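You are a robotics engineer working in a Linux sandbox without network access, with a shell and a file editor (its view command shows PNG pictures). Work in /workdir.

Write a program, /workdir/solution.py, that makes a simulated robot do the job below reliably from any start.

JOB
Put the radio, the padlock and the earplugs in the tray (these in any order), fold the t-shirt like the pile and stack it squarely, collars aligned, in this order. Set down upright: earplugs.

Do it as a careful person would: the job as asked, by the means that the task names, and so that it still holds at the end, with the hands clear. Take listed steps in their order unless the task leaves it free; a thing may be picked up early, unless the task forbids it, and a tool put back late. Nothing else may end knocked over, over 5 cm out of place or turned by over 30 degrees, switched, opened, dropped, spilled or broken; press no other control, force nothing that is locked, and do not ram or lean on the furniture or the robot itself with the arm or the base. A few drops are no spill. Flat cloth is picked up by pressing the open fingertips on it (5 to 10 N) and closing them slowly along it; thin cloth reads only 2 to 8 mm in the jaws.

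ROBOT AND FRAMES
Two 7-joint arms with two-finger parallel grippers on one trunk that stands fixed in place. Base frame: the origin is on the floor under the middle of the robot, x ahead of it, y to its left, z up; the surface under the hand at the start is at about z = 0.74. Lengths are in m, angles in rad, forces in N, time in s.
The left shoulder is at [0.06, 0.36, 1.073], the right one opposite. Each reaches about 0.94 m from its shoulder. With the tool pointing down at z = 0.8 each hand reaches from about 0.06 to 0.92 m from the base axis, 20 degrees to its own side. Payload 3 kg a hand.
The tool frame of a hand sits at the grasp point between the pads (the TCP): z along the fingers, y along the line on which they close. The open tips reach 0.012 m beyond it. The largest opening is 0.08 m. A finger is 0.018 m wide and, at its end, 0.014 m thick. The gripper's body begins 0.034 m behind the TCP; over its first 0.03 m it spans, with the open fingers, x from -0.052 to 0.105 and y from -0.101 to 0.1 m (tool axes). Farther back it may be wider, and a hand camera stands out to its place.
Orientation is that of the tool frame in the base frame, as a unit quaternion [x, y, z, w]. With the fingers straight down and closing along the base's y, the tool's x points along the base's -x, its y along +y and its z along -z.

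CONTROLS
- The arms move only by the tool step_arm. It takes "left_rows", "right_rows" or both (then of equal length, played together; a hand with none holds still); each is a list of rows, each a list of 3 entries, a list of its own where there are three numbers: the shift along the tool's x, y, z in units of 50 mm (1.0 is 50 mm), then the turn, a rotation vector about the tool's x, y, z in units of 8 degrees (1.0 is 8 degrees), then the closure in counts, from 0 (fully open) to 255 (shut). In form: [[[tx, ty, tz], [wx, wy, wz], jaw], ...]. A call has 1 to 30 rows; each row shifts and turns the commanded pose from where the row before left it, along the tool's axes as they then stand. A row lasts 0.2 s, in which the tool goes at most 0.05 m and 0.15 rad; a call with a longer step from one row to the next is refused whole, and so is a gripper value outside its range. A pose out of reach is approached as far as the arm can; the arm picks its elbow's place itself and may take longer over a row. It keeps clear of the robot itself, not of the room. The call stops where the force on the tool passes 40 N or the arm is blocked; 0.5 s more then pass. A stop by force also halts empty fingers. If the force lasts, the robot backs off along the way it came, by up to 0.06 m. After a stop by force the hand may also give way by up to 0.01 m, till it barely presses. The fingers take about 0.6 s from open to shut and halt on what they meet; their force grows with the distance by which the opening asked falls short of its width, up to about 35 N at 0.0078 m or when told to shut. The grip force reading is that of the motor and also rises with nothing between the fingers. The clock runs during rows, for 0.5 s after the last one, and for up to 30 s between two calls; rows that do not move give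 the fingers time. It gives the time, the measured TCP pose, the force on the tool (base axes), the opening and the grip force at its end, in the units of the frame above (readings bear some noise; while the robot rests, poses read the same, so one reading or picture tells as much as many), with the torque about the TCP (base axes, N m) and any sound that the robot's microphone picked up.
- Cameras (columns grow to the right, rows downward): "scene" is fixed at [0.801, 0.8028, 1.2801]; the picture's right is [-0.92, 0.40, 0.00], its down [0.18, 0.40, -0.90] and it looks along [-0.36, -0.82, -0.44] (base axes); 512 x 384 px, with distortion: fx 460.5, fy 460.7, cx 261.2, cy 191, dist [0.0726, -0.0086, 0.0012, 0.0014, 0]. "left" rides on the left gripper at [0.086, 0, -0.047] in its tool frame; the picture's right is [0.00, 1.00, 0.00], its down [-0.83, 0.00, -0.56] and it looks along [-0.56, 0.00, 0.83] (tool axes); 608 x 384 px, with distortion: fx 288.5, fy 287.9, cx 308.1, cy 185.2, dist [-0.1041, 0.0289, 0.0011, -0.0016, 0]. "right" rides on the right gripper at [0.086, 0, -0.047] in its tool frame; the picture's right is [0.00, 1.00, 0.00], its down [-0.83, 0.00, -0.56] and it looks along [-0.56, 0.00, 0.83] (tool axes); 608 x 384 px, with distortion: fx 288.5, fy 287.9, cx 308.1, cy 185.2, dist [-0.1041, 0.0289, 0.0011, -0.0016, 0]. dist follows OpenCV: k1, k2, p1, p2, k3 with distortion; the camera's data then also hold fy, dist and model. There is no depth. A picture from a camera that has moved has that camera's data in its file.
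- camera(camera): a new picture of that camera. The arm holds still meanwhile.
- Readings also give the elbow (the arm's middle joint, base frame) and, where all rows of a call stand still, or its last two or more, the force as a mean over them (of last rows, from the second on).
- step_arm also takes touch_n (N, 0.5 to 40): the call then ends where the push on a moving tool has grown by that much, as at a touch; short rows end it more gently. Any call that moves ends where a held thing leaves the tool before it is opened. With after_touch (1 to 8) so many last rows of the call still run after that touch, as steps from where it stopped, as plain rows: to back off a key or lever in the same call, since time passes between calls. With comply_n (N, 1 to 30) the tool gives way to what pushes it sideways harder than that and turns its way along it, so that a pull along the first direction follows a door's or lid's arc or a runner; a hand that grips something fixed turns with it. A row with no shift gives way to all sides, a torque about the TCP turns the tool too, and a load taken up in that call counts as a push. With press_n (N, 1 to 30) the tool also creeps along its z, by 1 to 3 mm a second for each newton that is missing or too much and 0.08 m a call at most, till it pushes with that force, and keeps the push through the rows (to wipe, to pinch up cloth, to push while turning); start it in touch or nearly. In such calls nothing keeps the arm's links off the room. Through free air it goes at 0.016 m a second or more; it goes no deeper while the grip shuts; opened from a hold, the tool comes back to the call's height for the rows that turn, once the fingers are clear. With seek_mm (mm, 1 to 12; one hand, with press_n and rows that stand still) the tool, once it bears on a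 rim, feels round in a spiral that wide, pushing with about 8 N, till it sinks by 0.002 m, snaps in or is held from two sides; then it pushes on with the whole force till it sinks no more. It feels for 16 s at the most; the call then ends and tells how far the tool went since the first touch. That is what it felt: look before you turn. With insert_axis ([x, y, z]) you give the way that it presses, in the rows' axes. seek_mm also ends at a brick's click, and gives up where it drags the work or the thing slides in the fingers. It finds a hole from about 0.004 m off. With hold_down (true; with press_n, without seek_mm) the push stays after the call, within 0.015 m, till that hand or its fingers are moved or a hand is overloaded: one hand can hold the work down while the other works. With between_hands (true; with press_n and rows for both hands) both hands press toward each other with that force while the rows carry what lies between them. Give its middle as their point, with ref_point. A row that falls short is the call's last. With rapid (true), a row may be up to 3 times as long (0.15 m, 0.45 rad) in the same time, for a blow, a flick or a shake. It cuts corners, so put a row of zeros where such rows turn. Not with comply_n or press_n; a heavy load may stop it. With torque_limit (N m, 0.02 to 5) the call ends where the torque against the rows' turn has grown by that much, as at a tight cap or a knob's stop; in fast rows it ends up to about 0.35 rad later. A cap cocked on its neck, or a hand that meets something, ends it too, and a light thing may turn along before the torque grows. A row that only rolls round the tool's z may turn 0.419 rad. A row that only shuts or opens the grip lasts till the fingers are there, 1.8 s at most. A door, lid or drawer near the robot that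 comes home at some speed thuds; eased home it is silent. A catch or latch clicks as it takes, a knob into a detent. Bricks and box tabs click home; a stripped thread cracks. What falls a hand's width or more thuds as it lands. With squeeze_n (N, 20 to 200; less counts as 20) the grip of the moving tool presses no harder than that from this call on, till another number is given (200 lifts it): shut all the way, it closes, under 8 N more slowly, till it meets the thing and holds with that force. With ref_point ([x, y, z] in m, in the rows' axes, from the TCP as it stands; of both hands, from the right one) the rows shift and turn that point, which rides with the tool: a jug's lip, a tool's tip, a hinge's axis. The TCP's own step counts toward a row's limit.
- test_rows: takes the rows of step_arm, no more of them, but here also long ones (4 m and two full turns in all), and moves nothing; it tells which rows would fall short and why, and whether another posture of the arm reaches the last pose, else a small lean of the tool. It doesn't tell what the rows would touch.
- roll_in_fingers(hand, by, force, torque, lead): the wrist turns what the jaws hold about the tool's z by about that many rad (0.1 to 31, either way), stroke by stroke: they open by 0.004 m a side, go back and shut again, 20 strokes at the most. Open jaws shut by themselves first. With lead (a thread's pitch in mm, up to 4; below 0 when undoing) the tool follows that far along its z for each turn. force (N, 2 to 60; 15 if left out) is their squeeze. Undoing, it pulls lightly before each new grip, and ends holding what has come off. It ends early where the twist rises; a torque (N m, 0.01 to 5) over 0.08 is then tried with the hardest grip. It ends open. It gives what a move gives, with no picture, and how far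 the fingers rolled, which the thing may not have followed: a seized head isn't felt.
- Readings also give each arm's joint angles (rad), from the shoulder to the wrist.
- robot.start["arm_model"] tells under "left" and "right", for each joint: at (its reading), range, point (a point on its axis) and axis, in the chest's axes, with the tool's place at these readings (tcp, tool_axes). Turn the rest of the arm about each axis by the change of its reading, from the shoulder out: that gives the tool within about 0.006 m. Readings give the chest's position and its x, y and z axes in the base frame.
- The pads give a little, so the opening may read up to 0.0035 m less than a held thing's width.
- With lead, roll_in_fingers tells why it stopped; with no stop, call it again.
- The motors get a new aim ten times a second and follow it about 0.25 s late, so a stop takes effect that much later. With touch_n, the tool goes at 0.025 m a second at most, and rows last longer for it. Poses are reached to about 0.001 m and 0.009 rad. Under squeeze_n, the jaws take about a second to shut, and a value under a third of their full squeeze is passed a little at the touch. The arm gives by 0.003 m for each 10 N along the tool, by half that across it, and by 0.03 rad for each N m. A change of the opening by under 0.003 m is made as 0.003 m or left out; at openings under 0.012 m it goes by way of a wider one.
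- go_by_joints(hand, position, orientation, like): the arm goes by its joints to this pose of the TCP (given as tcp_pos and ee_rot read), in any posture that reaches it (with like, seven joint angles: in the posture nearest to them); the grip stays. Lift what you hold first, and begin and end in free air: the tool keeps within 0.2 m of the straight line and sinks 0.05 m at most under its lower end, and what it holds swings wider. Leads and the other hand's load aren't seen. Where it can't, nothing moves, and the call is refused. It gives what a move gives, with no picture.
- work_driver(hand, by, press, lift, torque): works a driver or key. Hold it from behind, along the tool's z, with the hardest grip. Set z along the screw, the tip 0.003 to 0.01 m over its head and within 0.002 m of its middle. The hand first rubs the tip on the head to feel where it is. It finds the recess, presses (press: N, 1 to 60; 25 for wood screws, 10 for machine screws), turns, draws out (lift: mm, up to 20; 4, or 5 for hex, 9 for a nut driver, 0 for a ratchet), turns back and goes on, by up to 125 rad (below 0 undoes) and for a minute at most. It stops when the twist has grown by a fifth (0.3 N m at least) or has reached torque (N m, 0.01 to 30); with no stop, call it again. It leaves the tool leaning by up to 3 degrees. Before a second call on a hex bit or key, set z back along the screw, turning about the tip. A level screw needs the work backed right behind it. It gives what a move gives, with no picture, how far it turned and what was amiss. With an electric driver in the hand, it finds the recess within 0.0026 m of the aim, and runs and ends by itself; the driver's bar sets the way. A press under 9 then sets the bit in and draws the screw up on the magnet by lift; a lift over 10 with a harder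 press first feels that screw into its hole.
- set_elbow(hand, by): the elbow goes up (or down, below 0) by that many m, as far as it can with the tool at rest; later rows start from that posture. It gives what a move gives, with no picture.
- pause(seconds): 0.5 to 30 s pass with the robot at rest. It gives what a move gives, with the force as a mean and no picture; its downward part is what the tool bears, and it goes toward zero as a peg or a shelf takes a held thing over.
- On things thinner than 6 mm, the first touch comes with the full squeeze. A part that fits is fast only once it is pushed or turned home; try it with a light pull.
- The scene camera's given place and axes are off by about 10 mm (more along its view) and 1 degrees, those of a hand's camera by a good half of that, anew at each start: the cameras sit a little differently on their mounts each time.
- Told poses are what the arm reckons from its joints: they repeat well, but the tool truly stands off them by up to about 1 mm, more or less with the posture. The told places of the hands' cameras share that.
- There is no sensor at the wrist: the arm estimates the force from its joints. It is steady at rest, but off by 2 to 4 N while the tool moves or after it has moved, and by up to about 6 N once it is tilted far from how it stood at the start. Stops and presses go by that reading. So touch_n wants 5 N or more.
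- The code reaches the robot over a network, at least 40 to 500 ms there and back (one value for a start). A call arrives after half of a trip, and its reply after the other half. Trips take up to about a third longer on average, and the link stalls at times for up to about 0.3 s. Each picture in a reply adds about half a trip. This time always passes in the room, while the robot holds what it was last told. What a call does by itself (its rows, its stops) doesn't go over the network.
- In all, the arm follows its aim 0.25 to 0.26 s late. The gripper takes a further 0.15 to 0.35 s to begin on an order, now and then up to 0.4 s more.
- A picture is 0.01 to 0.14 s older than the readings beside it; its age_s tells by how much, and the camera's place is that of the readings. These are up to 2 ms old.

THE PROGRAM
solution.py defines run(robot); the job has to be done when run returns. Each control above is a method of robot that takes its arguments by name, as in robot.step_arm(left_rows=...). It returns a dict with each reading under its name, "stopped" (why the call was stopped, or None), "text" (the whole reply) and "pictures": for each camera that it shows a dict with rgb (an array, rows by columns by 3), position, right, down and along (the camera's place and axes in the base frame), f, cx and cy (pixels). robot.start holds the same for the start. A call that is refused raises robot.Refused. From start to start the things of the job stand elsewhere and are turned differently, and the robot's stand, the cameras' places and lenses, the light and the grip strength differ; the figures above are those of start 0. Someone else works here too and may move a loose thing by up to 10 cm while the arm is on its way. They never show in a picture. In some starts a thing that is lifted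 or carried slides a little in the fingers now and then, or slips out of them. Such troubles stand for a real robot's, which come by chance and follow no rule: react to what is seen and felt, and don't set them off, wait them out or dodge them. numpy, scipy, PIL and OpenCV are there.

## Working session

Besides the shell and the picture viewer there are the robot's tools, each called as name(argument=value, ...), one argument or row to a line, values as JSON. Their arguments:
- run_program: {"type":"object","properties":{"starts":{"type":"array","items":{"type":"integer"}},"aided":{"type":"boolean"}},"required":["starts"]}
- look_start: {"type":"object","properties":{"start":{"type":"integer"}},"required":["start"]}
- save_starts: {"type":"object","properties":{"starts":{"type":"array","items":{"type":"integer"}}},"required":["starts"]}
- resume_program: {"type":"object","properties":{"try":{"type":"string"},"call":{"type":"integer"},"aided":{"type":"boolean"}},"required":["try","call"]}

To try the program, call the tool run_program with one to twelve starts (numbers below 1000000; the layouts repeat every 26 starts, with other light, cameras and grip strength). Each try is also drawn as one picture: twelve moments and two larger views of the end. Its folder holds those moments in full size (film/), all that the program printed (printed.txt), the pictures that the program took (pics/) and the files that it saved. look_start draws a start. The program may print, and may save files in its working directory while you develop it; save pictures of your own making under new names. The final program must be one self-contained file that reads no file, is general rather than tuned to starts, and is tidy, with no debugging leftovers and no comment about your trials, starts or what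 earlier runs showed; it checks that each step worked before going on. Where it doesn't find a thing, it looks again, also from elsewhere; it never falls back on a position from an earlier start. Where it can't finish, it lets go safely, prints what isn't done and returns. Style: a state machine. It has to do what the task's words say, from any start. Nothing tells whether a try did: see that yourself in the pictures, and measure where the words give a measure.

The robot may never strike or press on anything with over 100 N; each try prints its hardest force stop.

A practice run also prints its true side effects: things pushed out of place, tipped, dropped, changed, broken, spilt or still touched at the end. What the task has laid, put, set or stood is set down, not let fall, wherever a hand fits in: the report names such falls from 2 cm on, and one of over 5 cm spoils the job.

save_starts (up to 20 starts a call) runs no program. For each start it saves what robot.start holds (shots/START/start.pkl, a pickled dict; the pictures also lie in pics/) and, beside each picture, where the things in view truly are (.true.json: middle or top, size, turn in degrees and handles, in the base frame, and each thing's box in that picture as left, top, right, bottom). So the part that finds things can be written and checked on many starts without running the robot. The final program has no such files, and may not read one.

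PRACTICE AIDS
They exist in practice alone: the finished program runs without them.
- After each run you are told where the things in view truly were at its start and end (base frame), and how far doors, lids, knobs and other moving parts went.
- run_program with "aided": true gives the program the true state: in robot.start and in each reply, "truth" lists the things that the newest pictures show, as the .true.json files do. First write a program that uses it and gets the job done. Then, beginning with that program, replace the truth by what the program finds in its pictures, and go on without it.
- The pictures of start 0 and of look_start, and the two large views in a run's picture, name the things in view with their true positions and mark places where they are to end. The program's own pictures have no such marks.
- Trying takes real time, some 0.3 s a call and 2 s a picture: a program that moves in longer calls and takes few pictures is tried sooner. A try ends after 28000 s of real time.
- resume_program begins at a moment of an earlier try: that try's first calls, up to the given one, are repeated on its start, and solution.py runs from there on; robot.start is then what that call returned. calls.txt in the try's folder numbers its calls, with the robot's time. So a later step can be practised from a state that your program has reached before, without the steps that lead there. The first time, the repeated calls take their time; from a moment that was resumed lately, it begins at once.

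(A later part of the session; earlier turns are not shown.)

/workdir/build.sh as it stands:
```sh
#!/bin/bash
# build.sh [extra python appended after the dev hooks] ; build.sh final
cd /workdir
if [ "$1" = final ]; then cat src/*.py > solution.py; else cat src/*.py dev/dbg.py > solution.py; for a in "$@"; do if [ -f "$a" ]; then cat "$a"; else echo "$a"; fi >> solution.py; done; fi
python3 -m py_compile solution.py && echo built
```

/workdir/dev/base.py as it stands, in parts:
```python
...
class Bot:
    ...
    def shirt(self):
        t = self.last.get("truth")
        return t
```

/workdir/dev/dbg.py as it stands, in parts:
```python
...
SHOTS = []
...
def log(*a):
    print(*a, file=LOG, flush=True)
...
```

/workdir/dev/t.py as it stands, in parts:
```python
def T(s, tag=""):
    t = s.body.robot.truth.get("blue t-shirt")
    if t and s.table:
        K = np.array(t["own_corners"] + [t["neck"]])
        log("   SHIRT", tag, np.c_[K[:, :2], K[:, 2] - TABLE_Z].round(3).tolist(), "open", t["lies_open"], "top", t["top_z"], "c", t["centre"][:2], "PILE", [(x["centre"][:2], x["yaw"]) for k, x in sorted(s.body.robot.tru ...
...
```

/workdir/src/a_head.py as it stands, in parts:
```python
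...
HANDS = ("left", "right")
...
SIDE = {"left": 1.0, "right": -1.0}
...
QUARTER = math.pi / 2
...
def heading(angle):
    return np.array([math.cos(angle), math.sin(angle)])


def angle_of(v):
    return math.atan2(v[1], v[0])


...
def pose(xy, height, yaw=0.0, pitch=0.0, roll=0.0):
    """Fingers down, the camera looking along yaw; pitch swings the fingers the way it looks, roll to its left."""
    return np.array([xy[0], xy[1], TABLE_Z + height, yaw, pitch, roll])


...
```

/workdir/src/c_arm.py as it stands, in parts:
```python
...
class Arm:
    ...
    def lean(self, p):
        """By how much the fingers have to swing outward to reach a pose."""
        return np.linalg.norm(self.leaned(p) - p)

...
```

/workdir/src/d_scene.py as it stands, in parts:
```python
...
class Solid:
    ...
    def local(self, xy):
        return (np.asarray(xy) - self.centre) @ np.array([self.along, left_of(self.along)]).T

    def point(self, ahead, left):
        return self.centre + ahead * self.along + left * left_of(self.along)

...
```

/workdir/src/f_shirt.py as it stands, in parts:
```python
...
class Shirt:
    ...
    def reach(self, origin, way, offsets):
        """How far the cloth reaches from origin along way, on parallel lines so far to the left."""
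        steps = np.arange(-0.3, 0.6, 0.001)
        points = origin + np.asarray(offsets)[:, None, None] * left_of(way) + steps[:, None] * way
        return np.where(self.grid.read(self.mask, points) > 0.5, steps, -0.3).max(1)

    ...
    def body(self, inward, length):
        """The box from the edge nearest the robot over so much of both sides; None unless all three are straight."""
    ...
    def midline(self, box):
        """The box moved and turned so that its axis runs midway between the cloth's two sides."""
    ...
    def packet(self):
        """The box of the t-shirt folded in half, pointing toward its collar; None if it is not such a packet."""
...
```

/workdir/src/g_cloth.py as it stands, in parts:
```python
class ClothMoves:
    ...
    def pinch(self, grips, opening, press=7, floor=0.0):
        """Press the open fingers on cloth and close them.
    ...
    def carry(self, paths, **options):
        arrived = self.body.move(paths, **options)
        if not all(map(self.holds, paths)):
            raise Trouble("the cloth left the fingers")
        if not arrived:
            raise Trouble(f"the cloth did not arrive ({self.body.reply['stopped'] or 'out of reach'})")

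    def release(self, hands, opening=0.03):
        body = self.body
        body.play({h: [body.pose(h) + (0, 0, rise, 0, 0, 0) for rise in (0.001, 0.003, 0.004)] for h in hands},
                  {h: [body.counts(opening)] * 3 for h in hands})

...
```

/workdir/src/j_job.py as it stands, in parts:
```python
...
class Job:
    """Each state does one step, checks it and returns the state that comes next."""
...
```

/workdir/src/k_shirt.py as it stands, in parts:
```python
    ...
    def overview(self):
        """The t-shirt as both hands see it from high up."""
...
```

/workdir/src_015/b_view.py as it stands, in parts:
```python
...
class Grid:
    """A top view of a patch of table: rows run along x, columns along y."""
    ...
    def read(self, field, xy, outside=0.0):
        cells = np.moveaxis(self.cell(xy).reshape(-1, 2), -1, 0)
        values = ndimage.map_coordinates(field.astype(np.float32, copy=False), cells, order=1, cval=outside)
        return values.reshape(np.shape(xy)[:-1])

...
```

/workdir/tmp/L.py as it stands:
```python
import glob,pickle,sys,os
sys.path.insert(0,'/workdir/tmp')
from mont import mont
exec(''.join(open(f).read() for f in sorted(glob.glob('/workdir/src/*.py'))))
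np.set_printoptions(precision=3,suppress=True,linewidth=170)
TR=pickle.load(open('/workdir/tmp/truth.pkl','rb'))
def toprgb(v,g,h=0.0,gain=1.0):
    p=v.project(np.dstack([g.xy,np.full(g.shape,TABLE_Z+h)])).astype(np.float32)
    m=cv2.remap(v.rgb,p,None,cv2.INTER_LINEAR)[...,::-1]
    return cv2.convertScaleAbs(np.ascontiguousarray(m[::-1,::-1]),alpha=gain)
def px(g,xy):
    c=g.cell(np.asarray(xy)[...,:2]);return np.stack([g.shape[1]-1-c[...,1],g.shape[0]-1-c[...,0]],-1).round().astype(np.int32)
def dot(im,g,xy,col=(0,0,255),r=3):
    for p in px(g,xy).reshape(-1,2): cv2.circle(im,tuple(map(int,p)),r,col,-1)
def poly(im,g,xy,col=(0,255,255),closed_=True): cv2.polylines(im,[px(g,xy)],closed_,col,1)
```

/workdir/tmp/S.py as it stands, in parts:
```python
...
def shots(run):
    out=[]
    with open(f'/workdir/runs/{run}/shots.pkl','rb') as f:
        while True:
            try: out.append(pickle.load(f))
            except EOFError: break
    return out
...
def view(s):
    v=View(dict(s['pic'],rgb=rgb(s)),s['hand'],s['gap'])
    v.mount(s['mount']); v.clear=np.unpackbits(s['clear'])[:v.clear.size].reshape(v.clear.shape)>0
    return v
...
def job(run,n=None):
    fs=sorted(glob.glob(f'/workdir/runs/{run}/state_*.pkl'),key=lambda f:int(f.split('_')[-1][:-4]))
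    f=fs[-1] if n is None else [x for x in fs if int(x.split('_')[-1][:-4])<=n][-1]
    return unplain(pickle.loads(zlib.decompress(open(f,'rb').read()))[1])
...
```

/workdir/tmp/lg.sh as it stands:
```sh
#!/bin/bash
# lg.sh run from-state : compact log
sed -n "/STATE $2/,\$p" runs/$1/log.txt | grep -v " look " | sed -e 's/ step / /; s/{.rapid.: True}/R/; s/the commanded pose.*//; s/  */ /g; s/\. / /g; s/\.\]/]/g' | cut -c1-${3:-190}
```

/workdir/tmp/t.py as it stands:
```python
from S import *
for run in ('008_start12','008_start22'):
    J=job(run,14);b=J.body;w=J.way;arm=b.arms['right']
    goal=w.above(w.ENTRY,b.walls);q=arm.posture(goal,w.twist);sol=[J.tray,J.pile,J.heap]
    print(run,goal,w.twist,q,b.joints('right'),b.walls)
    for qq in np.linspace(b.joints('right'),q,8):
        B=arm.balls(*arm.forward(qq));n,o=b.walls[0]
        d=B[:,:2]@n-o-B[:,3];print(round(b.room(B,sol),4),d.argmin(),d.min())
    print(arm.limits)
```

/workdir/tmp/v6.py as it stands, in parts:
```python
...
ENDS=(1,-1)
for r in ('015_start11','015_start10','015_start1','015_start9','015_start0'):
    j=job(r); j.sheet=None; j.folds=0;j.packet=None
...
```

View /workdir/tmp/a.png

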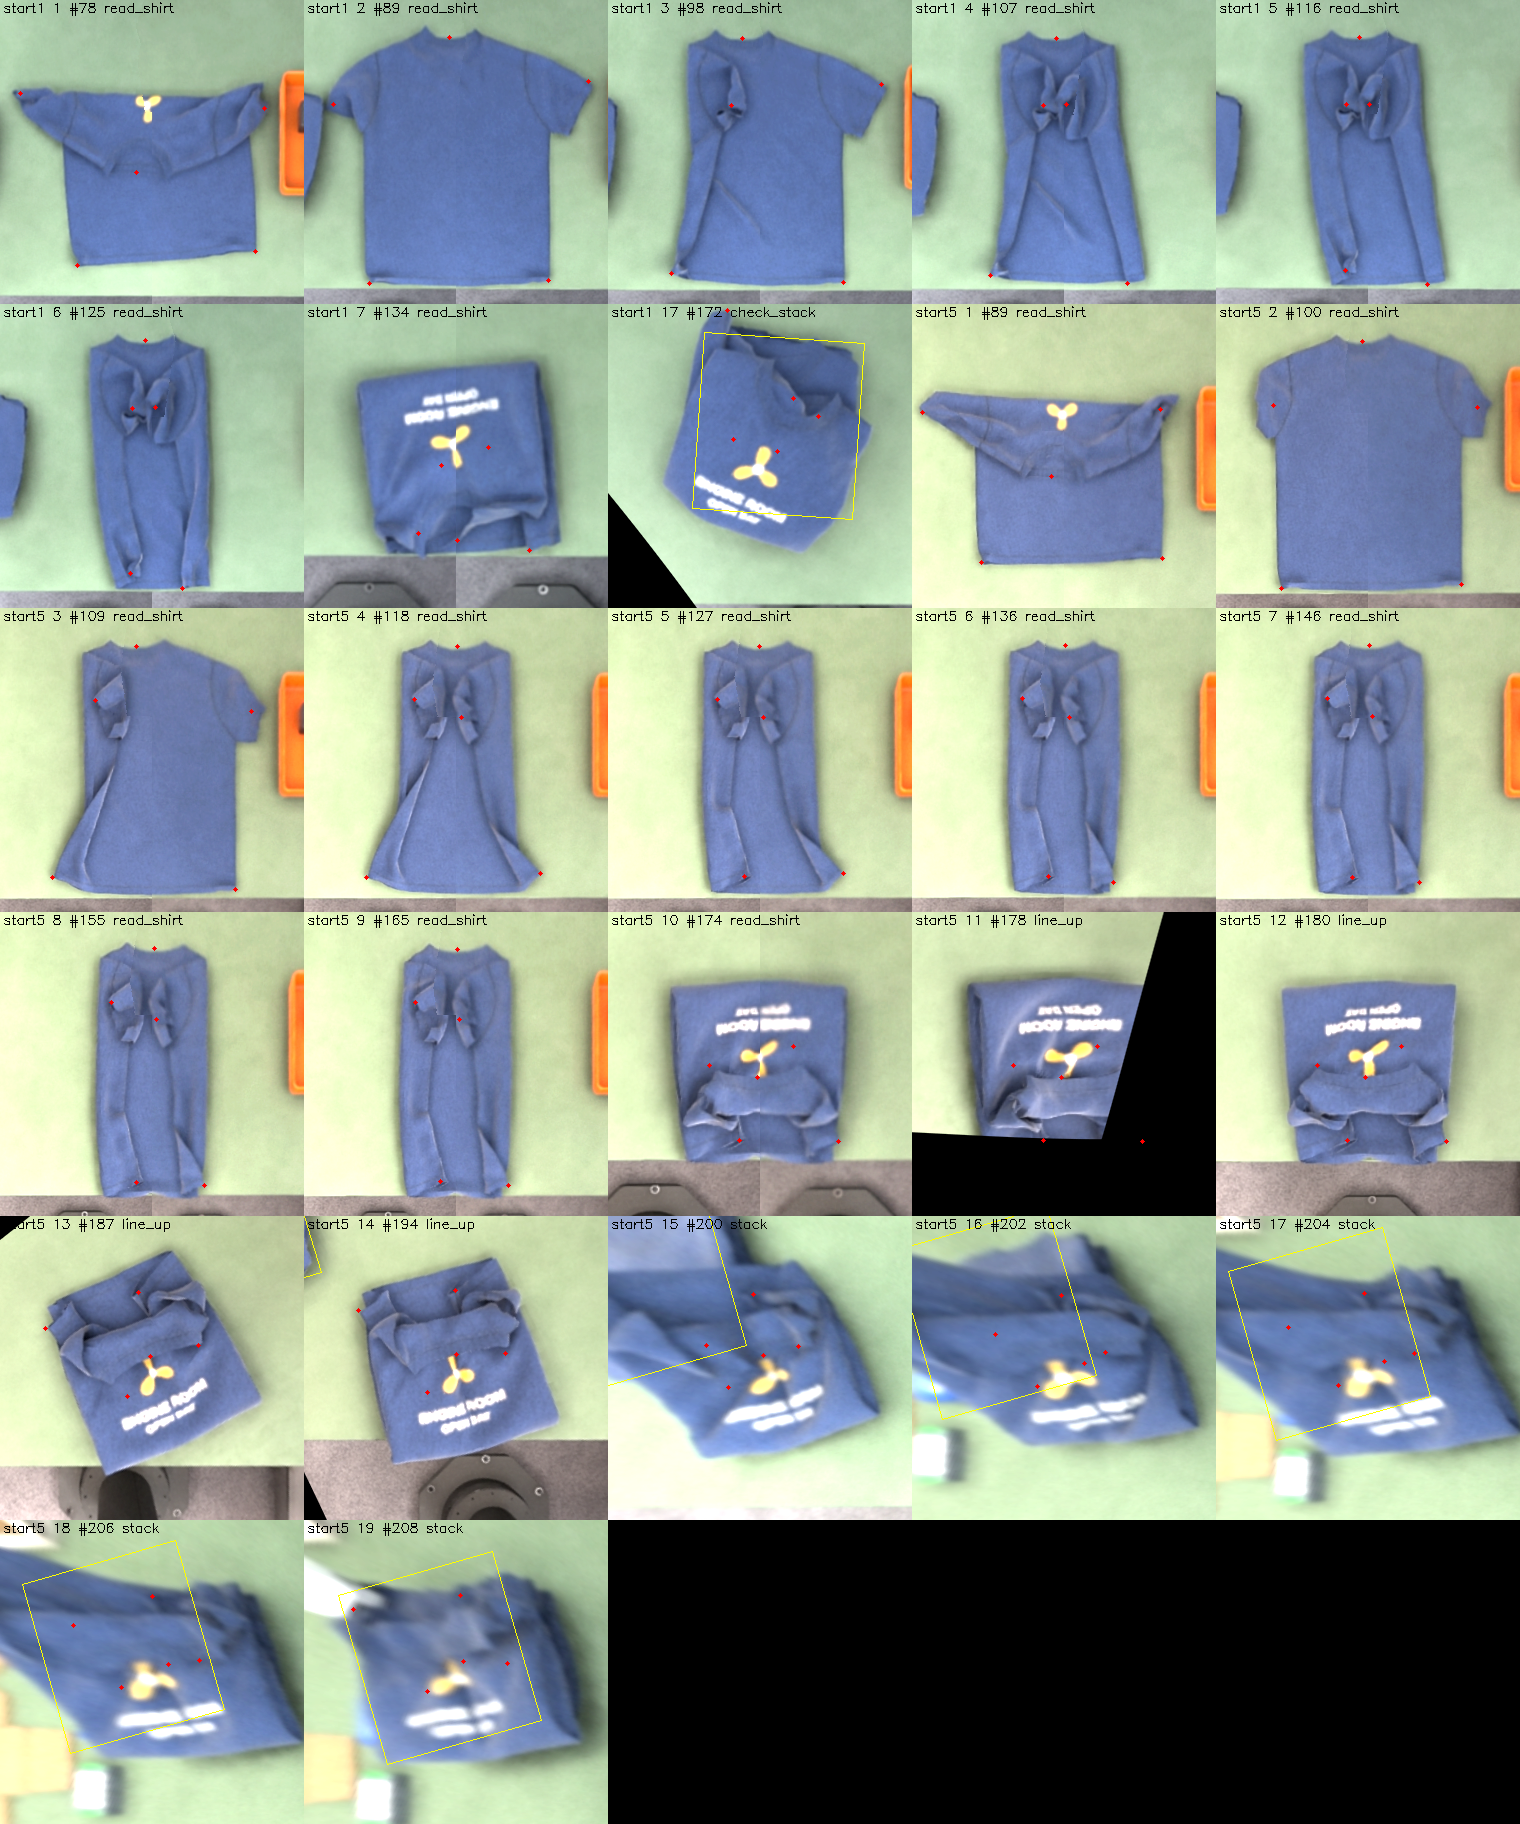

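```bash
cd /workdir && export PYTHONPATH=$PYTHONPATH:tmp; for r in 016_start5 016_start1 016_start9 015_start10 015_start11; do tmp/lg.sh $r fold_half 170 | awk '/STATE fold_half/{p=1} /STATE read/{p=0} p' ; done; cat > tmp/v7.py <<'E'
from S import *
ims=[]
for r,k in (('015_start10',0),('015_start11',0),('016_start1',0),('016_start9',0),('016_start5',0),('016_start5',2)):
    L=open(f'runs/{r}/log.txt').read().split('\n'); n=[int(l.split('#')[1].split()[0]) for l in L if l.startswith('STATE fold_half')][k]
    j=job(r,n); S=shots(r); g=Grid((j.sheet.point(0.235,0)[0]-0.13,j.sheet.centre[1]-0.15),(j.sheet.point(0.235,0)[0]+0.04,j.sheet.centre[1]+0.17),0.00065)
    x=[x for x in S if x['n']<=n][-1]; im=toprgb(view(x),g,0.008,1.3)[:255,:490].copy()
    i=[i for i,l in enumerate(L) if l.startswith(f'STATE fold_half after #{n} ')][0]
    import re
    for l,col in ((L[i+2],(0,255,255)),(L[i+3],(0,0,255))):
        for m in re.findall(r'[lr]:\[([^\]]*)\]',l): dot(im,g,np.array([float(v) for v in m.split()]),col,4)
    cv2.putText(im,r,(3,14),0,0.5,(0,0,0),1)
    x=[x for x in S if x['n']>n][1]; c=j.sheet.point(-0.2,0); g=Grid((c[0]-0.07,c[1]-0.16),(c[0]+0.1,c[1]+0.16),0.00065)
    im2=toprgb(view(x),g,0.02,1.3)[:255,:490].copy()
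    for m in re.findall(r'[lr]:\[([^\]]*)\]',L[i+4]): dot(im2,g,np.array([float(v) for v in m.split()]),(0,0,255),4)
    ims.append(np.vstack([im,im2]))
cv2.imwrite('tmp/a.png',np.vstack([np.hstack(ims[:3]),np.hstack(ims[3:])]))
E
python3 tmp/v7.py
```

```text
STATE fold_half after #137 cpu 19.9
 #138 [257.0|1040] n=8 R l:[0.848 0.094 0.804] g30.3 F[-1 -3 3] r:[ 0.843 -0.087 0.801] g30.6 F[ 0 -1 1] 
 #139 [258.0|1043] n=2 l:[0.847 0.097 0.761] g30.3 F[-3 -2 8] r:[ 0.845 -0.087 0.762] g30.3 F[-0 -2 3] 
 #140 [260.8|1059] n=11 {'press_n': 7} l:[0.836 0.089 0.759] g3.0 F[-2 0 7] r:[ 0.834 -0.078 0.76 ] g0.0 F[ 0 -2 6] 
TROUBLE fold_half the fingers took no cloth line 1682
 #141 [261.9|1066] n=1 {'touch_n': 6} l:[0.836 0.089 0.76 ] g3.0 F[ 0 -0 4] stopped in row 1 (left hand): the force on the tool changed by as much
 #142 [263.4|1073] n=3 l:[0.836 0.089 0.761] g22.5 F[ 2 -1 6] 
 #143 [265.2|1083] n=6 l:[0.835 0.089 0.887] g22.8 F[-0 -2 1] 
 #144 [267.2|1089] n=6 r:[ 0.834 -0.078 0.889] g0.0 F[ 2 -1 -2] 
STATE fold_half after #156 cpu 21.7
 #157 [287.7|1149] n=8 R l:[0.832 0.096 0.803] g30.6 F[ 0 -1 1] r:[ 0.834 -0.081 0.802] g30.6 F[ 0 -1 2] 
 #158 [289.3|1156] n=2 l:[0.831 0.098 0.76 ] g30.3 F[ 2 -2 4] r:[ 0.833 -0.081 0.761] g30.3 F[ 1 -2 2] 
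 #159 [292.1|1174] n=11 {'press_n': 7} l:[0.82 0.09 0.759] g3.3 F[ 2 -0 6] r:[ 0.822 -0.071 0.759] g0.0 F[-0 -3 8] 
TROUBLE fold_half the fingers took no cloth line 1682
 #160 [293.2|1182] n=1 {'touch_n': 6} l:[0.82 0.089 0.759] g3.3 F[ 1 -3 4] stopped in row 1 (left hand): the force on the tool changed by as much
 #161 [294.8|1192] n=3 l:[0.82 0.089 0.759] g23.1 F[ 1 -2 5] 
 #162 [297.4|1204] n=6 l:[0.819 0.09 0.888] g23.4 F[ 2 -2 2] 
 #163 [299.3|1213] n=6 r:[ 0.822 -0.071 0.889] g0.0 F[ 0 -2 -1] 
STATE fold_half after #166 cpu 22.7
 #167 [305.3|1221] n=8 R l:[0.824 0.095 0.804] g30.3 F[-1 -1 3] r:[ 0.829 -0.081 0.804] g30.3 F[-1 -1 -1] 
 #168 [306.4|1224] n=2 l:[0.823 0.096 0.759] g30.3 F[ 2 -3 2] r:[ 0.826 -0.082 0.76 ] g30.3 F[ 2 -1 2] 
 #169 [309.2|1242] n=11 {'press_n': 7} l:[0.811 0.087 0.758] g3.6 F[ 0 -1 7] r:[ 0.815 -0.074 0.759] g2.1 F[ 0 -4 7] 
 #170 [313.4|1275] n=18 l:[0.457 0.089 0.772] g3.6 F[ 0 -1 4] r:[ 0.45 -0.072 0.772] g2.1 F[-0 -1 3] 
 #171 [315.4|1290] n=3 l:[0.456 0.09 0.777] g30.6 F[ 2 -2 0] r:[ 0.448 -0.072 0.776] g30.0 F[ 1 -2 -0] 
STATE fold_half after #126 cpu 16.7
 #127 [226.6|935] n=8 R l:[0.838 0.064 0.802] g29.7 F[-0 1 2] r:[ 0.842 -0.134 0.803] g30.2 F[0 1 1] 
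 #128 [227.7|939] n=2 l:[0.838 0.067 0.761] g29.7 F[-1 1 4] r:[ 0.841 -0.135 0.76 ] g30.2 F[1 0 2] 
 #129 [230.5|956] n=11 {'press_n': 7} l:[0.827 0.057 0.76 ] g3.1 F[-1 2 8] r:[ 0.83 -0.126 0.759] g3.1 F[ 2 -1 7] 
 #130 [235.7|990] n=20 l:[0.441 0.034 0.772] g2.8 F[-1 0 2] r:[ 0.461 -0.148 0.771] g2.8 F[1 1 1] 
 #131 [236.9|1000] n=3 l:[0.442 0.034 0.776] g30.0 F[-1 0 -0] r:[ 0.46 -0.148 0.775] g29.7 F[ 1 1 -1] 
STATE fold_half after #136 cpu 20.2
 #137 [243.3|995] n=8 R l:[ 0.787 -0.031 0.8 ] g30.0 F[-0 -0 1] r:[ 0.782 -0.22 0.799] g30.0 F[ 1 1 -1] 
 #138 [244.4|999] n=2 l:[ 0.788 -0.032 0.763] g30.2 F[-2 -1 1] r:[ 0.784 -0.217 0.762] g30.0 F[0 0 1] 
 #139 [247.7|1019] n=11 {'press_n': 7} l:[ 0.778 -0.042 0.76 ] g2.9 F[-0 0 7] r:[ 0.773 -0.208 0.757] g2.7 F[ 1 -2 8] 
 #140 [252.1|1050] n=19 l:[ 0.439 -0.058 0.774] g2.9 F[-0 -1 2] r:[ 0.462 -0.223 0.771] g2.7 F[-1 0 1] 
 #141 [253.5|1059] n=3 l:[ 0.439 -0.058 0.777] g29.8 F[-1 0 1] r:[ 0.461 -0.224 0.774] g29.6 F[ 1 1 -1] 
STATE fold_half after #135 cpu 19.8
 #136 [238.1|958] n=8 R l:[0.796 0.12 0.803] g30.1 F[-0 -2 2] r:[ 0.813 -0.057 0.803] g30.4 F[2 1 0] 
 #137 [239.3|963] n=2 l:[0.795 0.123 0.759] g30.1 F[-2 -1 3] r:[ 0.812 -0.057 0.76 ] g30.4 F[ 1 -0 2] 
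 #138 [242.1|982] n=11 {'press_n': 7} l:[0.785 0.113 0.758] g3.8 F[-1 2 6] r:[ 0.801 -0.05 0.759] g3.5 F[-2 -2 6] 
 #139 [246.8|1019] n=20 l:[0.386 0.083 0.773] g3.5 F[-2 -1 2] r:[ 0.399 -0.086 0.773] g3.5 F[-1 1 3] 
 #140 [247.9|1030] n=3 l:[0.386 0.083 0.776] g29.7 F[ 1 0 -1] r:[ 0.399 -0.086 0.776] g30.4 F[-1 -2 2] 
STATE fold_half after #141 cpu 19.9
 #142 [252.7|957] n=8 R l:[0.769 0.156 0.803] g30.5 F[-1 0 0] r:[ 0.799 -0.019 0.804] g29.7 F[-1 -0 1] 
 #143 [253.9|961] n=2 l:[0.768 0.157 0.761] g30.5 F[ 0 -1 -1] r:[ 0.798 -0.021 0.76 ] g29.7 F[-1 -1 2] 
 #144 [256.8|980] n=11 {'press_n': 7} l:[0.76 0.146 0.758] g4.1 F[-1 3 8] r:[ 0.785 -0.015 0.758] g2.4 F[ 0 -2 6] 
 #145 [262.2|1021] n=20 l:[0.368 0.088 0.771] g4.1 F[ 0 -1 -0] r:[ 0.398 -0.077 0.772] g2.4 F[-1 -1 1] 
 #146 [263.5|1034] n=3 l:[0.368 0.088 0.775] g30.0 F[ 0 0 -1] r:[ 0.398 -0.077 0.776] g30.5 F[-1 -1 -2] 
```

View /workdir/tmp/a.png

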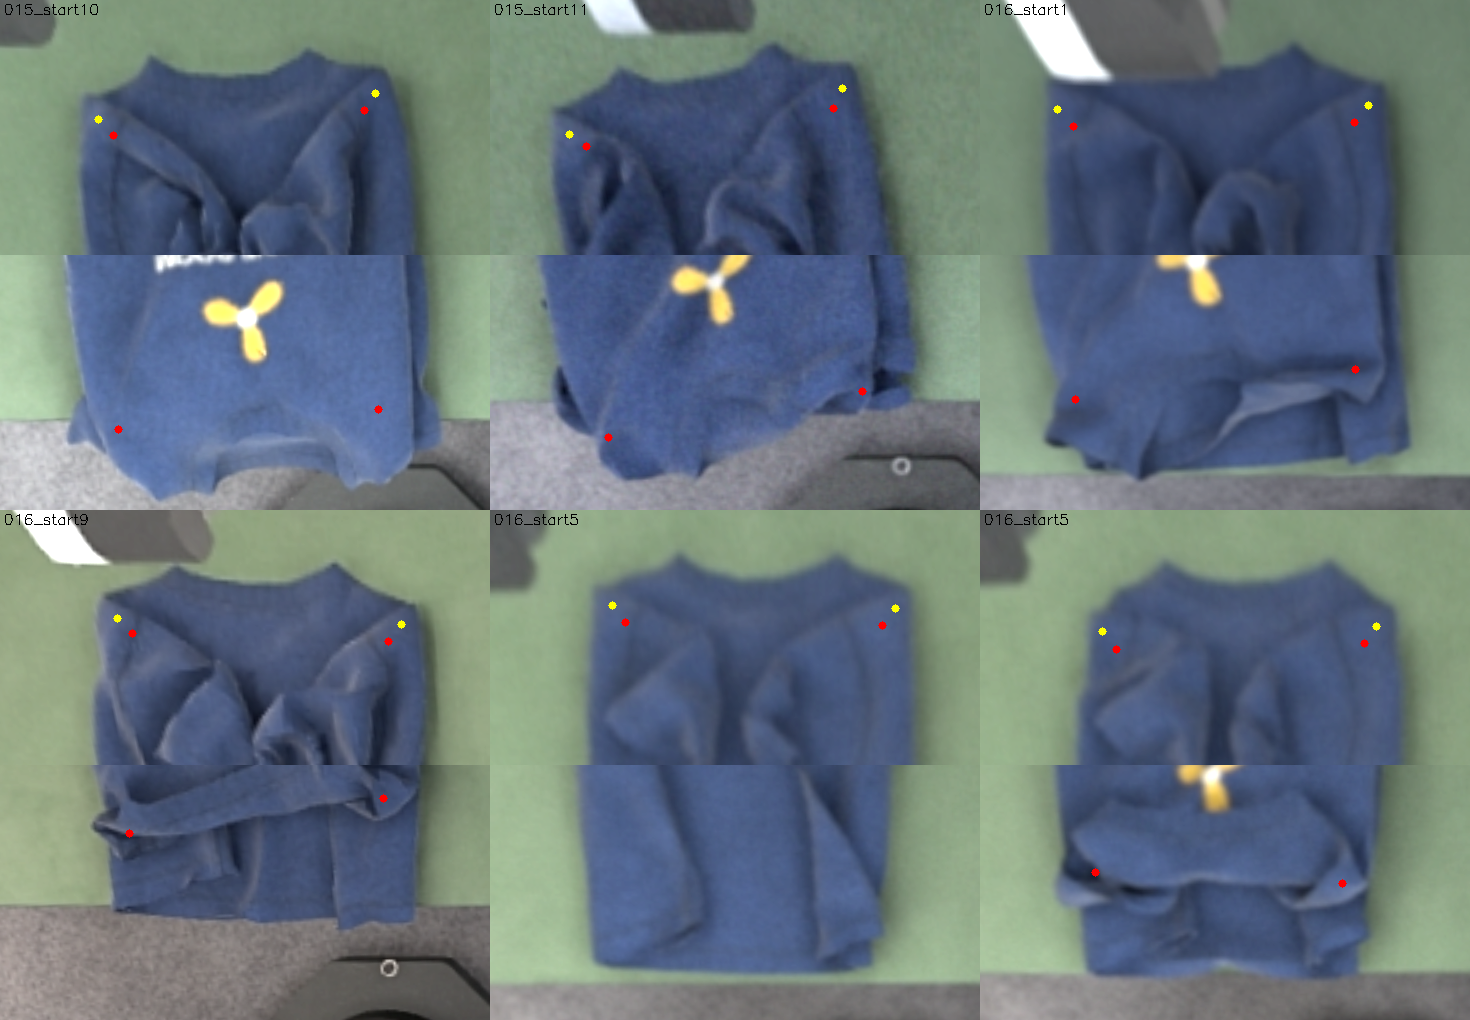

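```bash
cd /workdir && cat > dev/x8.py <<'E'

def scene(s):
    r = s.body.robot; p = r.camera(camera="scene")["pictures"]["scene"]
    ok, png = cv2.imencode(".png", np.ascontiguousarray(p["rgb"]))
    SHOTS.append(dict(state=r.state, n=r.n, hand="scene", pic={k: x for k, x in p.items() if k != "rgb"}, png=png, gap=0.08, truth=dict(r.truth)))
    with open("shots.pkl", "ab") as f: pickle.dump(SHOTS[-1], f)
def xfold(s):
    P = XP; b = s.body; sheet = s.sheet
    strip = s.shirt.midline(sheet); grips = {}
    for hand in HANDS:
        side = SIDE[hand]; out = heading(sheet.angle + side * P["dir"])
        ahead = s.shirt.reach(strip.centre, strip.along, [side * P["lat"]])[0]
        grip = strip.point(ahead, side * P["lat"]) - P["deep"] * out
        for pitch in np.arange(0.0, 0.37, 0.02):
            g = pose(grip, 0.017, angle_of(out) - side * QUARTER, pitch)
            if b.arms[hand].lean(g + np.r_[0.013 * out, 0, 0, 0, 0]) == 0: break
        log("grip", hand, g, strip.local(grip), b.arms[hand].lean(g + np.r_[0.013 * out, 0, 0, 0, 0]))
        grips[hand] = g, out
    s.cloth.pinch(grips, P["open"])
    paths = {}
    for hand, (grip, _) in grips.items():
        ahead, aside = strip.local(grip[:2]); aside = SIDE[hand] * P["land"]
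        arc = s.cloth.arc(strip.point(ahead, aside), strip.point(-ahead - P["over"], aside), grip[3], 0.1, P["h"], P["lift"], 9)
        for p, t in zip(arc, P["tilt"]): p[4:] += t * heading(strip.angle - grip[3])
        paths[hand] = arc
    for i, j in P["legs"]:
        s.cloth.carry({h: p[i:j] for h, p in paths.items()}, speed=0.17, spin=1.2); scene(s)
    s.cloth.release(HANDS)
    s.sheet = None; s.shirt = s.overview(); scene(s); T(s, "folded")
    s.packet = s.shirt.packet()
    return XNEXT
Job.xfold = xfold
XNEXT = "finish"
XP = dict(dir=0.6, lat=0.09, deep=0.018, open=0.026, land=0.082, over=0.0, h=0.035, lift=0.75, tilt=[0] * 8, legs=[(0, 2), (2, 4), (4, 6), (6, 8)])
E
./build.sh dev/t.py dev/x8.py 'RESUME=("016_start1",126,"xfold")'; grep -n "^ *126\b\|^ *125\b" runs/016_start1/calls.txt | cut -c1-100
```

```text
built
125:125 223.6 s camera
126:126 223.8 s camera
```

resume_program(
  try="016_start1",
  call=126,
  aided=true,
)

```text
start 1: the program crashed; ended at 224 s after 0 calls; force stops 0; side effects: none; picture: runs/017_start1/film.png
truly, at the start (base frame, m): radio middle [0.486, -0.376, 0.755], turned -168.0 degrees; shirt tray top [0.69, -0.45, 0.744], turned -90.0 degrees; padlock middle [0.588, -0.174, 0.75], turned -59.0 degrees; earplugs middle [0.466, 0.152, 0.762], turned -84.0 degrees; blue t-shirt middle [0.709, -0.026, 0.77], its own corners (two of the hem, then the upper outer ends) [[0.642, 0.02, 0.742], [0.688, -0.049, 0.744], [0.668, -0.102, 0.741], [0.687, 0.077, 0.741]], the middle of its top edge [0.793, -0.083, 0.749], 17% lying open; tray middle [0.69, -0.45, 0.76], turned -90.0 degrees; folded blue t-shirt middle [0.652, 0.3, 0.771], turned -98.0 degrees; folded blue t-shirt middle [0.661, 0.295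, 0.75], turned -101.0 degrees
truly, at the end (base frame, m): radio middle [0.726, -0.457, 0.759], turned 180.0 degrees; shirt tray top [0.69, -0.45, 0.744], turned -90.0 degrees; padlock middle [0.645, -0.485, 0.754], turned -90.0 degrees; earplugs middle [0.645, -0.434, 0.766], turned -39.0 degrees; blue t-shirt middle [0.651, -0.045, 0.748], its own corners (two of the hem, then the upper outer ends) [[0.398, -0.105, 0.753], [0.425, -0.004, 0.758], [0.741, -0.009, 0.756], [0.742, -0.052, 0.767]], the middle of its top edge [0.87, -0.034, 0.742], 56% lying open
Traceback (most recent call last):
  File "solution.py", line 1877, in run
    job.run(first or state)
    ~~~~~~~^^^^^^^^^^^^^^^^
  File "solution.py", line 1219, in run
    state = self.step(state)
  File "solution.py", line 1888, in step2_
    nxt = _step2(s, state)
  File "solution.py", line 1860, in step_
    return _step(s, state)
  File "solution.py", line 1227, in step
    return getattr(self, state)()
           ~~~~~~~~~~~~~~~~~~~~^^
  File "solution.py", line 1921, in xfold
    s.cloth.pinch(grips, P["open"])
    ~~~~~~~~~~~~~^^^^^^^^^^^^^^^^^^
  File "solution.py", line 1136, in pinch
    body.travel({h: [raised(p, floor + 0.13), raised(p, floor + 0.06)] for h, p in starts.items()},
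    ~~~~~~~~~~~^^^^^^^^^^^^^^^^^^^^^^^^^^^^^^^^^^^^^^^^^^^^^^^^^^^^^^^^^^^^^^^^^^^^^^^^^^^^^^^^^^^^
  File "solution.py", line 609, in travel
    if not self.move(paths, **options):
           ~~~~~~~~~^^^^^^^^^^^^^^^^^^
  File "solution.py", line 605, in move
    return self.play(steps, jaws, **options)
           ~~~~~~~~~^^^^^^^^^^^^^^^^^^^^^^^^
  File "solution.py", line 592, in play
    self.reply = self.robot.step_arm(**rows, **options)
                 ^^^^^^^^^^
AttributeError: 'Body' object has no attribute 'robot'. Did you mean: 'room'?
```

```bash
cd /workdir && ls && wc -l src/*.py dev/*.py && cat build.sh && cat dev/dbg.py dev/t.py dev/x8.py
```

```text
__pycache__
build.sh
dev
pics
runs
shots
solution.py
src
src_015
start0
tmp
   130 src/a_head.py
   235 src/b_view.py
   263 src/c_arm.py
   248 src/d_scene.py
   120 src/e_items.py
   111 src/f_shirt.py
    87 src/g_cloth.py
   274 src/j_job.py
   324 src/k_shirt.py
     4 src/z_run.py
    80 dev/aid.py
   114 dev/base.py
    36 dev/cam.py
    83 dev/dbg.py
    28 dev/e1.py
    16 dev/e2.py
    77 dev/e3.py
    23 dev/t.py
    16 dev/watch.py
    11 dev/x1.py
   174 dev/x2.py
   192 dev/x3.py
   178 dev/x4.py
    66 dev/x5.py
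    21 dev/x6.py
    20 dev/x7.py
    34 dev/x8.py
  2965 total
#!/bin/bash
# build.sh [extra python appended after the dev hooks] ; build.sh final
cd /workdir
if [ "$1" = final ]; then cat src/*.py > solution.py; else cat src/*.py dev/dbg.py > solution.py; for a in "$@"; do if [ -f "$a" ]; then cat "$a"; else echo "$a"; fi >> solution.py; done; fi
python3 -m py_compile solution.py && echo built


# ======================================================= development only
import pickle, os, traceback
LOG = open("log.txt", "w")
T0 = time.time()
SHOTS = []
np.set_printoptions(precision=3, suppress=True, linewidth=200)
def log(*a):
    print(*a, file=LOG, flush=True)
class Spy:
    def __init__(s, r, n=0):
        s.r = r; s.start = r.start; s.Refused = r.Refused; s.n = n; s.truth = {}; s.state = ""
    def __getattr__(s, name):
        f = getattr(s.r, name)
        def call(**k):
            s.n += 1
            res = f(**k)
            for t in res.get("truth") or []: s.truth[t["name"] + (" low" if t["name"].startswith("folded") and t["centre"][2] < 0.76 else "")] = t
            if name != "camera":
                rows = [v for kk, v in k.items() if kk.endswith("_rows")]
                opts = {kk: v for kk, v in k.items() if not kk.endswith("_rows") and kk not in ("position", "like", "orientation")}
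                log(f"  #{s.n} [{res['clock']:.1f}|{time.time()-T0:.0f}] {name[:4]} n={len(rows[0]) if rows else ''} {opts or ''}", *[
                    f"{h[0]}:{np.round(res[h+'_tcp_pos'],3)} g{res[h+'_finger_gap']*1000:.1f} F{np.round(res[h+'_contact_force'],0)}" for h in HANDS if h + "_rows" in k or not rows],
                    (res["stopped"] or "")[:70])
            return res
        return call
_view = Body.view
def view_(s, picture, hand):
    v = _view(s, picture, hand)
    ok, png = cv2.imencode(".png", v.rgb)
    pic = {k: x for k, x in picture.items() if k != "rgb"}
    SHOTS.append(dict(state=s.robot.state, n=s.robot.n, hand=hand, pic=pic, png=png, gap=s.gap(hand), clear=np.packbits(v.clear), mount=s.mounts[hand], truth=dict(s.robot.truth)))
    with open("shots.pkl", "ab") as f: pickle.dump(SHOTS[-1], f)
    log(f"  #{s.robot.n} look {hand} shot {len(SHOTS)-1}")
    return v
Body.view = view_
def plain(o):
    if isinstance(o, Counter): return o
    if isinstance(o, dict): return {k: plain(v) for k, v in o.items() if k not in ("robot", "pictures")}
    if isinstance(o, (list, tuple)): return type(o)(plain(v) for v in o)
    if type(o).__name__ == "Kind": return {"__kind__": o.name}
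    if type(o).__name__ == "View": return None
    if hasattr(o, "__dict__") and type(o).__name__ in globals(): return {"__class__": type(o).__name__, **plain(o.__dict__)}
    return o
def unplain(o):
    if isinstance(o, Counter): return o
    if isinstance(o, dict):
        if "__kind__" in o: return [k for k in ITEMS if k.name == o["__kind__"]][0]
        d = {k: unplain(v) for k, v in o.items() if k != "__class__"}
        if "__class__" in o:
            x = object.__new__(globals()[o["__class__"]]); x.__dict__.update(d); return x
        return d
    if isinstance(o, (list, tuple)): return type(o)(unplain(v) for v in o)
    return o
_step = Job.step
def step_(s, state):
    spy = s.body.robot
    spy.state = state
    log(f"STATE {state} after #{spy.n} cpu {time.process_time():.1f}")
    import zlib
    with open(f"state_{spy.n}.pkl", "wb") as f: f.write(zlib.compress(pickle.dumps((state, plain(s))), 1))
    if state in STOP_AT: return "finish"
    return _step(s, state)
Job.step = step_
_rec = Job.recover
def rec_(s, state, trouble):
    log("TROUBLE", state, trouble, "line", traceback.extract_tb(trouble.__traceback__)[1].lineno)
    return _rec(s, state, trouble)
Job.recover = rec_
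STOP_AT = ()
RESUME = None
def run(robot):
    if RESUME and "arm_model" not in robot.start or RESUME and robot.start["clock"] > 0:
        import zlib
        path, n, first = RESUME[:3]
        state, data = pickle.loads(zlib.decompress(open(f"/workdir/runs/{path}/state_{n}.pkl", "rb").read()))
        job = unplain(data); job.body.robot = Spy(robot, RESUME[3] if len(RESUME) > 3 else n)
        if len(RESUME) > 3:
            job.body.reply = robot.start; job.body.jaws = {h: 255 if job.body.gap(h) < 0.01 else job.body.counts(job.body.gap(h)) for h in HANDS}
        job.run(first or state)
    else:
        Job(Spy(robot)).run()

def T(s, tag=""):
    t = s.body.robot.truth.get("blue t-shirt")
    if t and s.table:
        K = np.array(t["own_corners"] + [t["neck"]])
        log("   SHIRT", tag, np.c_[K[:, :2], K[:, 2] - TABLE_Z].round(3).tolist(), "open", t["lies_open"], "top", t["top_z"], "c", t["centre"][:2], "PILE", [(x["centre"][:2], x["yaw"]) for k, x in sorted(s.body.robot.truth.items()) if k.startswith("folded")])
_step2 = Job.step
def step2_(s, state):
    nxt = _step2(s, state)
    B = lambda b: b and (b.centre.round(3), (2 * b.half).round(3), round(b.angle, 3))
    if state in ("read_shirt", "line_up", "check_stack"):
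        T(s, "-> " + nxt)
        log("   area", s.shirt and round(s.shirt.area, 4), "sheet", B(s.sheet), "packet", B(s.packet), "drag", s.drag and (s.drag.end, round(s.drag.swing, 2)), "pile", B(s.pile))
    if state == "check_stack": log("TRUTH", s.body.robot.truth.get("blue t-shirt"))
    if state == "read_shirt" and nxt == "take_tip" and s.visits["take_second"] >= MAXTIP: return "finish"
    if nxt == "shake_out" and s.visits["shake_out"] >= MAXSHAKE: return "finish"
    if nxt == "line_up" and s.visits["line_up"] >= 5: return "finish"
    if nxt == "square_up" and s.visits["square_up"] >= MAXFIX: return "finish"
    if nxt == "read_shirt" and s.visits["read_shirt"] >= 15: return "finish"
    return nxt
Job.step = step2_
MAXTIP, MAXSHAKE, MAXFIX = 1, 2, 2
ENDS = (1, -1)

def scene(s):
    r = s.body.robot; p = r.camera(camera="scene")["pictures"]["scene"]
    ok, png = cv2.imencode(".png", np.ascontiguousarray(p["rgb"]))
    SHOTS.append(dict(state=r.state, n=r.n, hand="scene", pic={k: x for k, x in p.items() if k != "rgb"}, png=png, gap=0.08, truth=dict(r.truth)))
    with open("shots.pkl", "ab") as f: pickle.dump(SHOTS[-1], f)
def xfold(s):
    P = XP; b = s.body; sheet = s.sheet
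    strip = s.shirt.midline(sheet); grips = {}
    for hand in HANDS:
        side = SIDE[hand]; out = heading(sheet.angle + side * P["dir"])
        ahead = s.shirt.reach(strip.centre, strip.along, [side * P["lat"]])[0]
        grip = strip.point(ahead, side * P["lat"]) - P["deep"] * out
        for pitch in np.arange(0.0, 0.37, 0.02):
            g = pose(grip, 0.017, angle_of(out) - side * QUARTER, pitch)
            if b.arms[hand].lean(g + np.r_[0.013 * out, 0, 0, 0, 0]) == 0: break
        log("grip", hand, g, strip.local(grip), b.arms[hand].lean(g + np.r_[0.013 * out, 0, 0, 0, 0]))
        grips[hand] = g, out
    s.cloth.pinch(grips, P["open"])
    paths = {}
    for hand, (grip, _) in grips.items():
        ahead, aside = strip.local(grip[:2]); aside = SIDE[hand] * P["land"]
        arc = s.cloth.arc(strip.point(ahead, aside), strip.point(-ahead - P["over"], aside), grip[3], 0.1, P["h"], P["lift"], 9)
        for p, t in zip(arc, P["tilt"]): p[4:] += t * heading(strip.angle - grip[3])
        paths[hand] = arc
    for i, j in P["legs"]:
        s.cloth.carry({h: p[i:j] for h, p in paths.items()}, speed=0.17, spin=1.2); scene(s)
    s.cloth.release(HANDS)
    s.sheet = None; s.shirt = s.overview(); scene(s); T(s, "folded")
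    s.packet = s.shirt.packet()
    return XNEXT
Job.xfold = xfold
XNEXT = "finish"
XP = dict(dir=0.6, lat=0.09, deep=0.018, open=0.026, land=0.082, over=0.0, h=0.035, lift=0.75, tilt=[0] * 8, legs=[(0, 2), (2, 4), (4, 6), (6, 8)])
```

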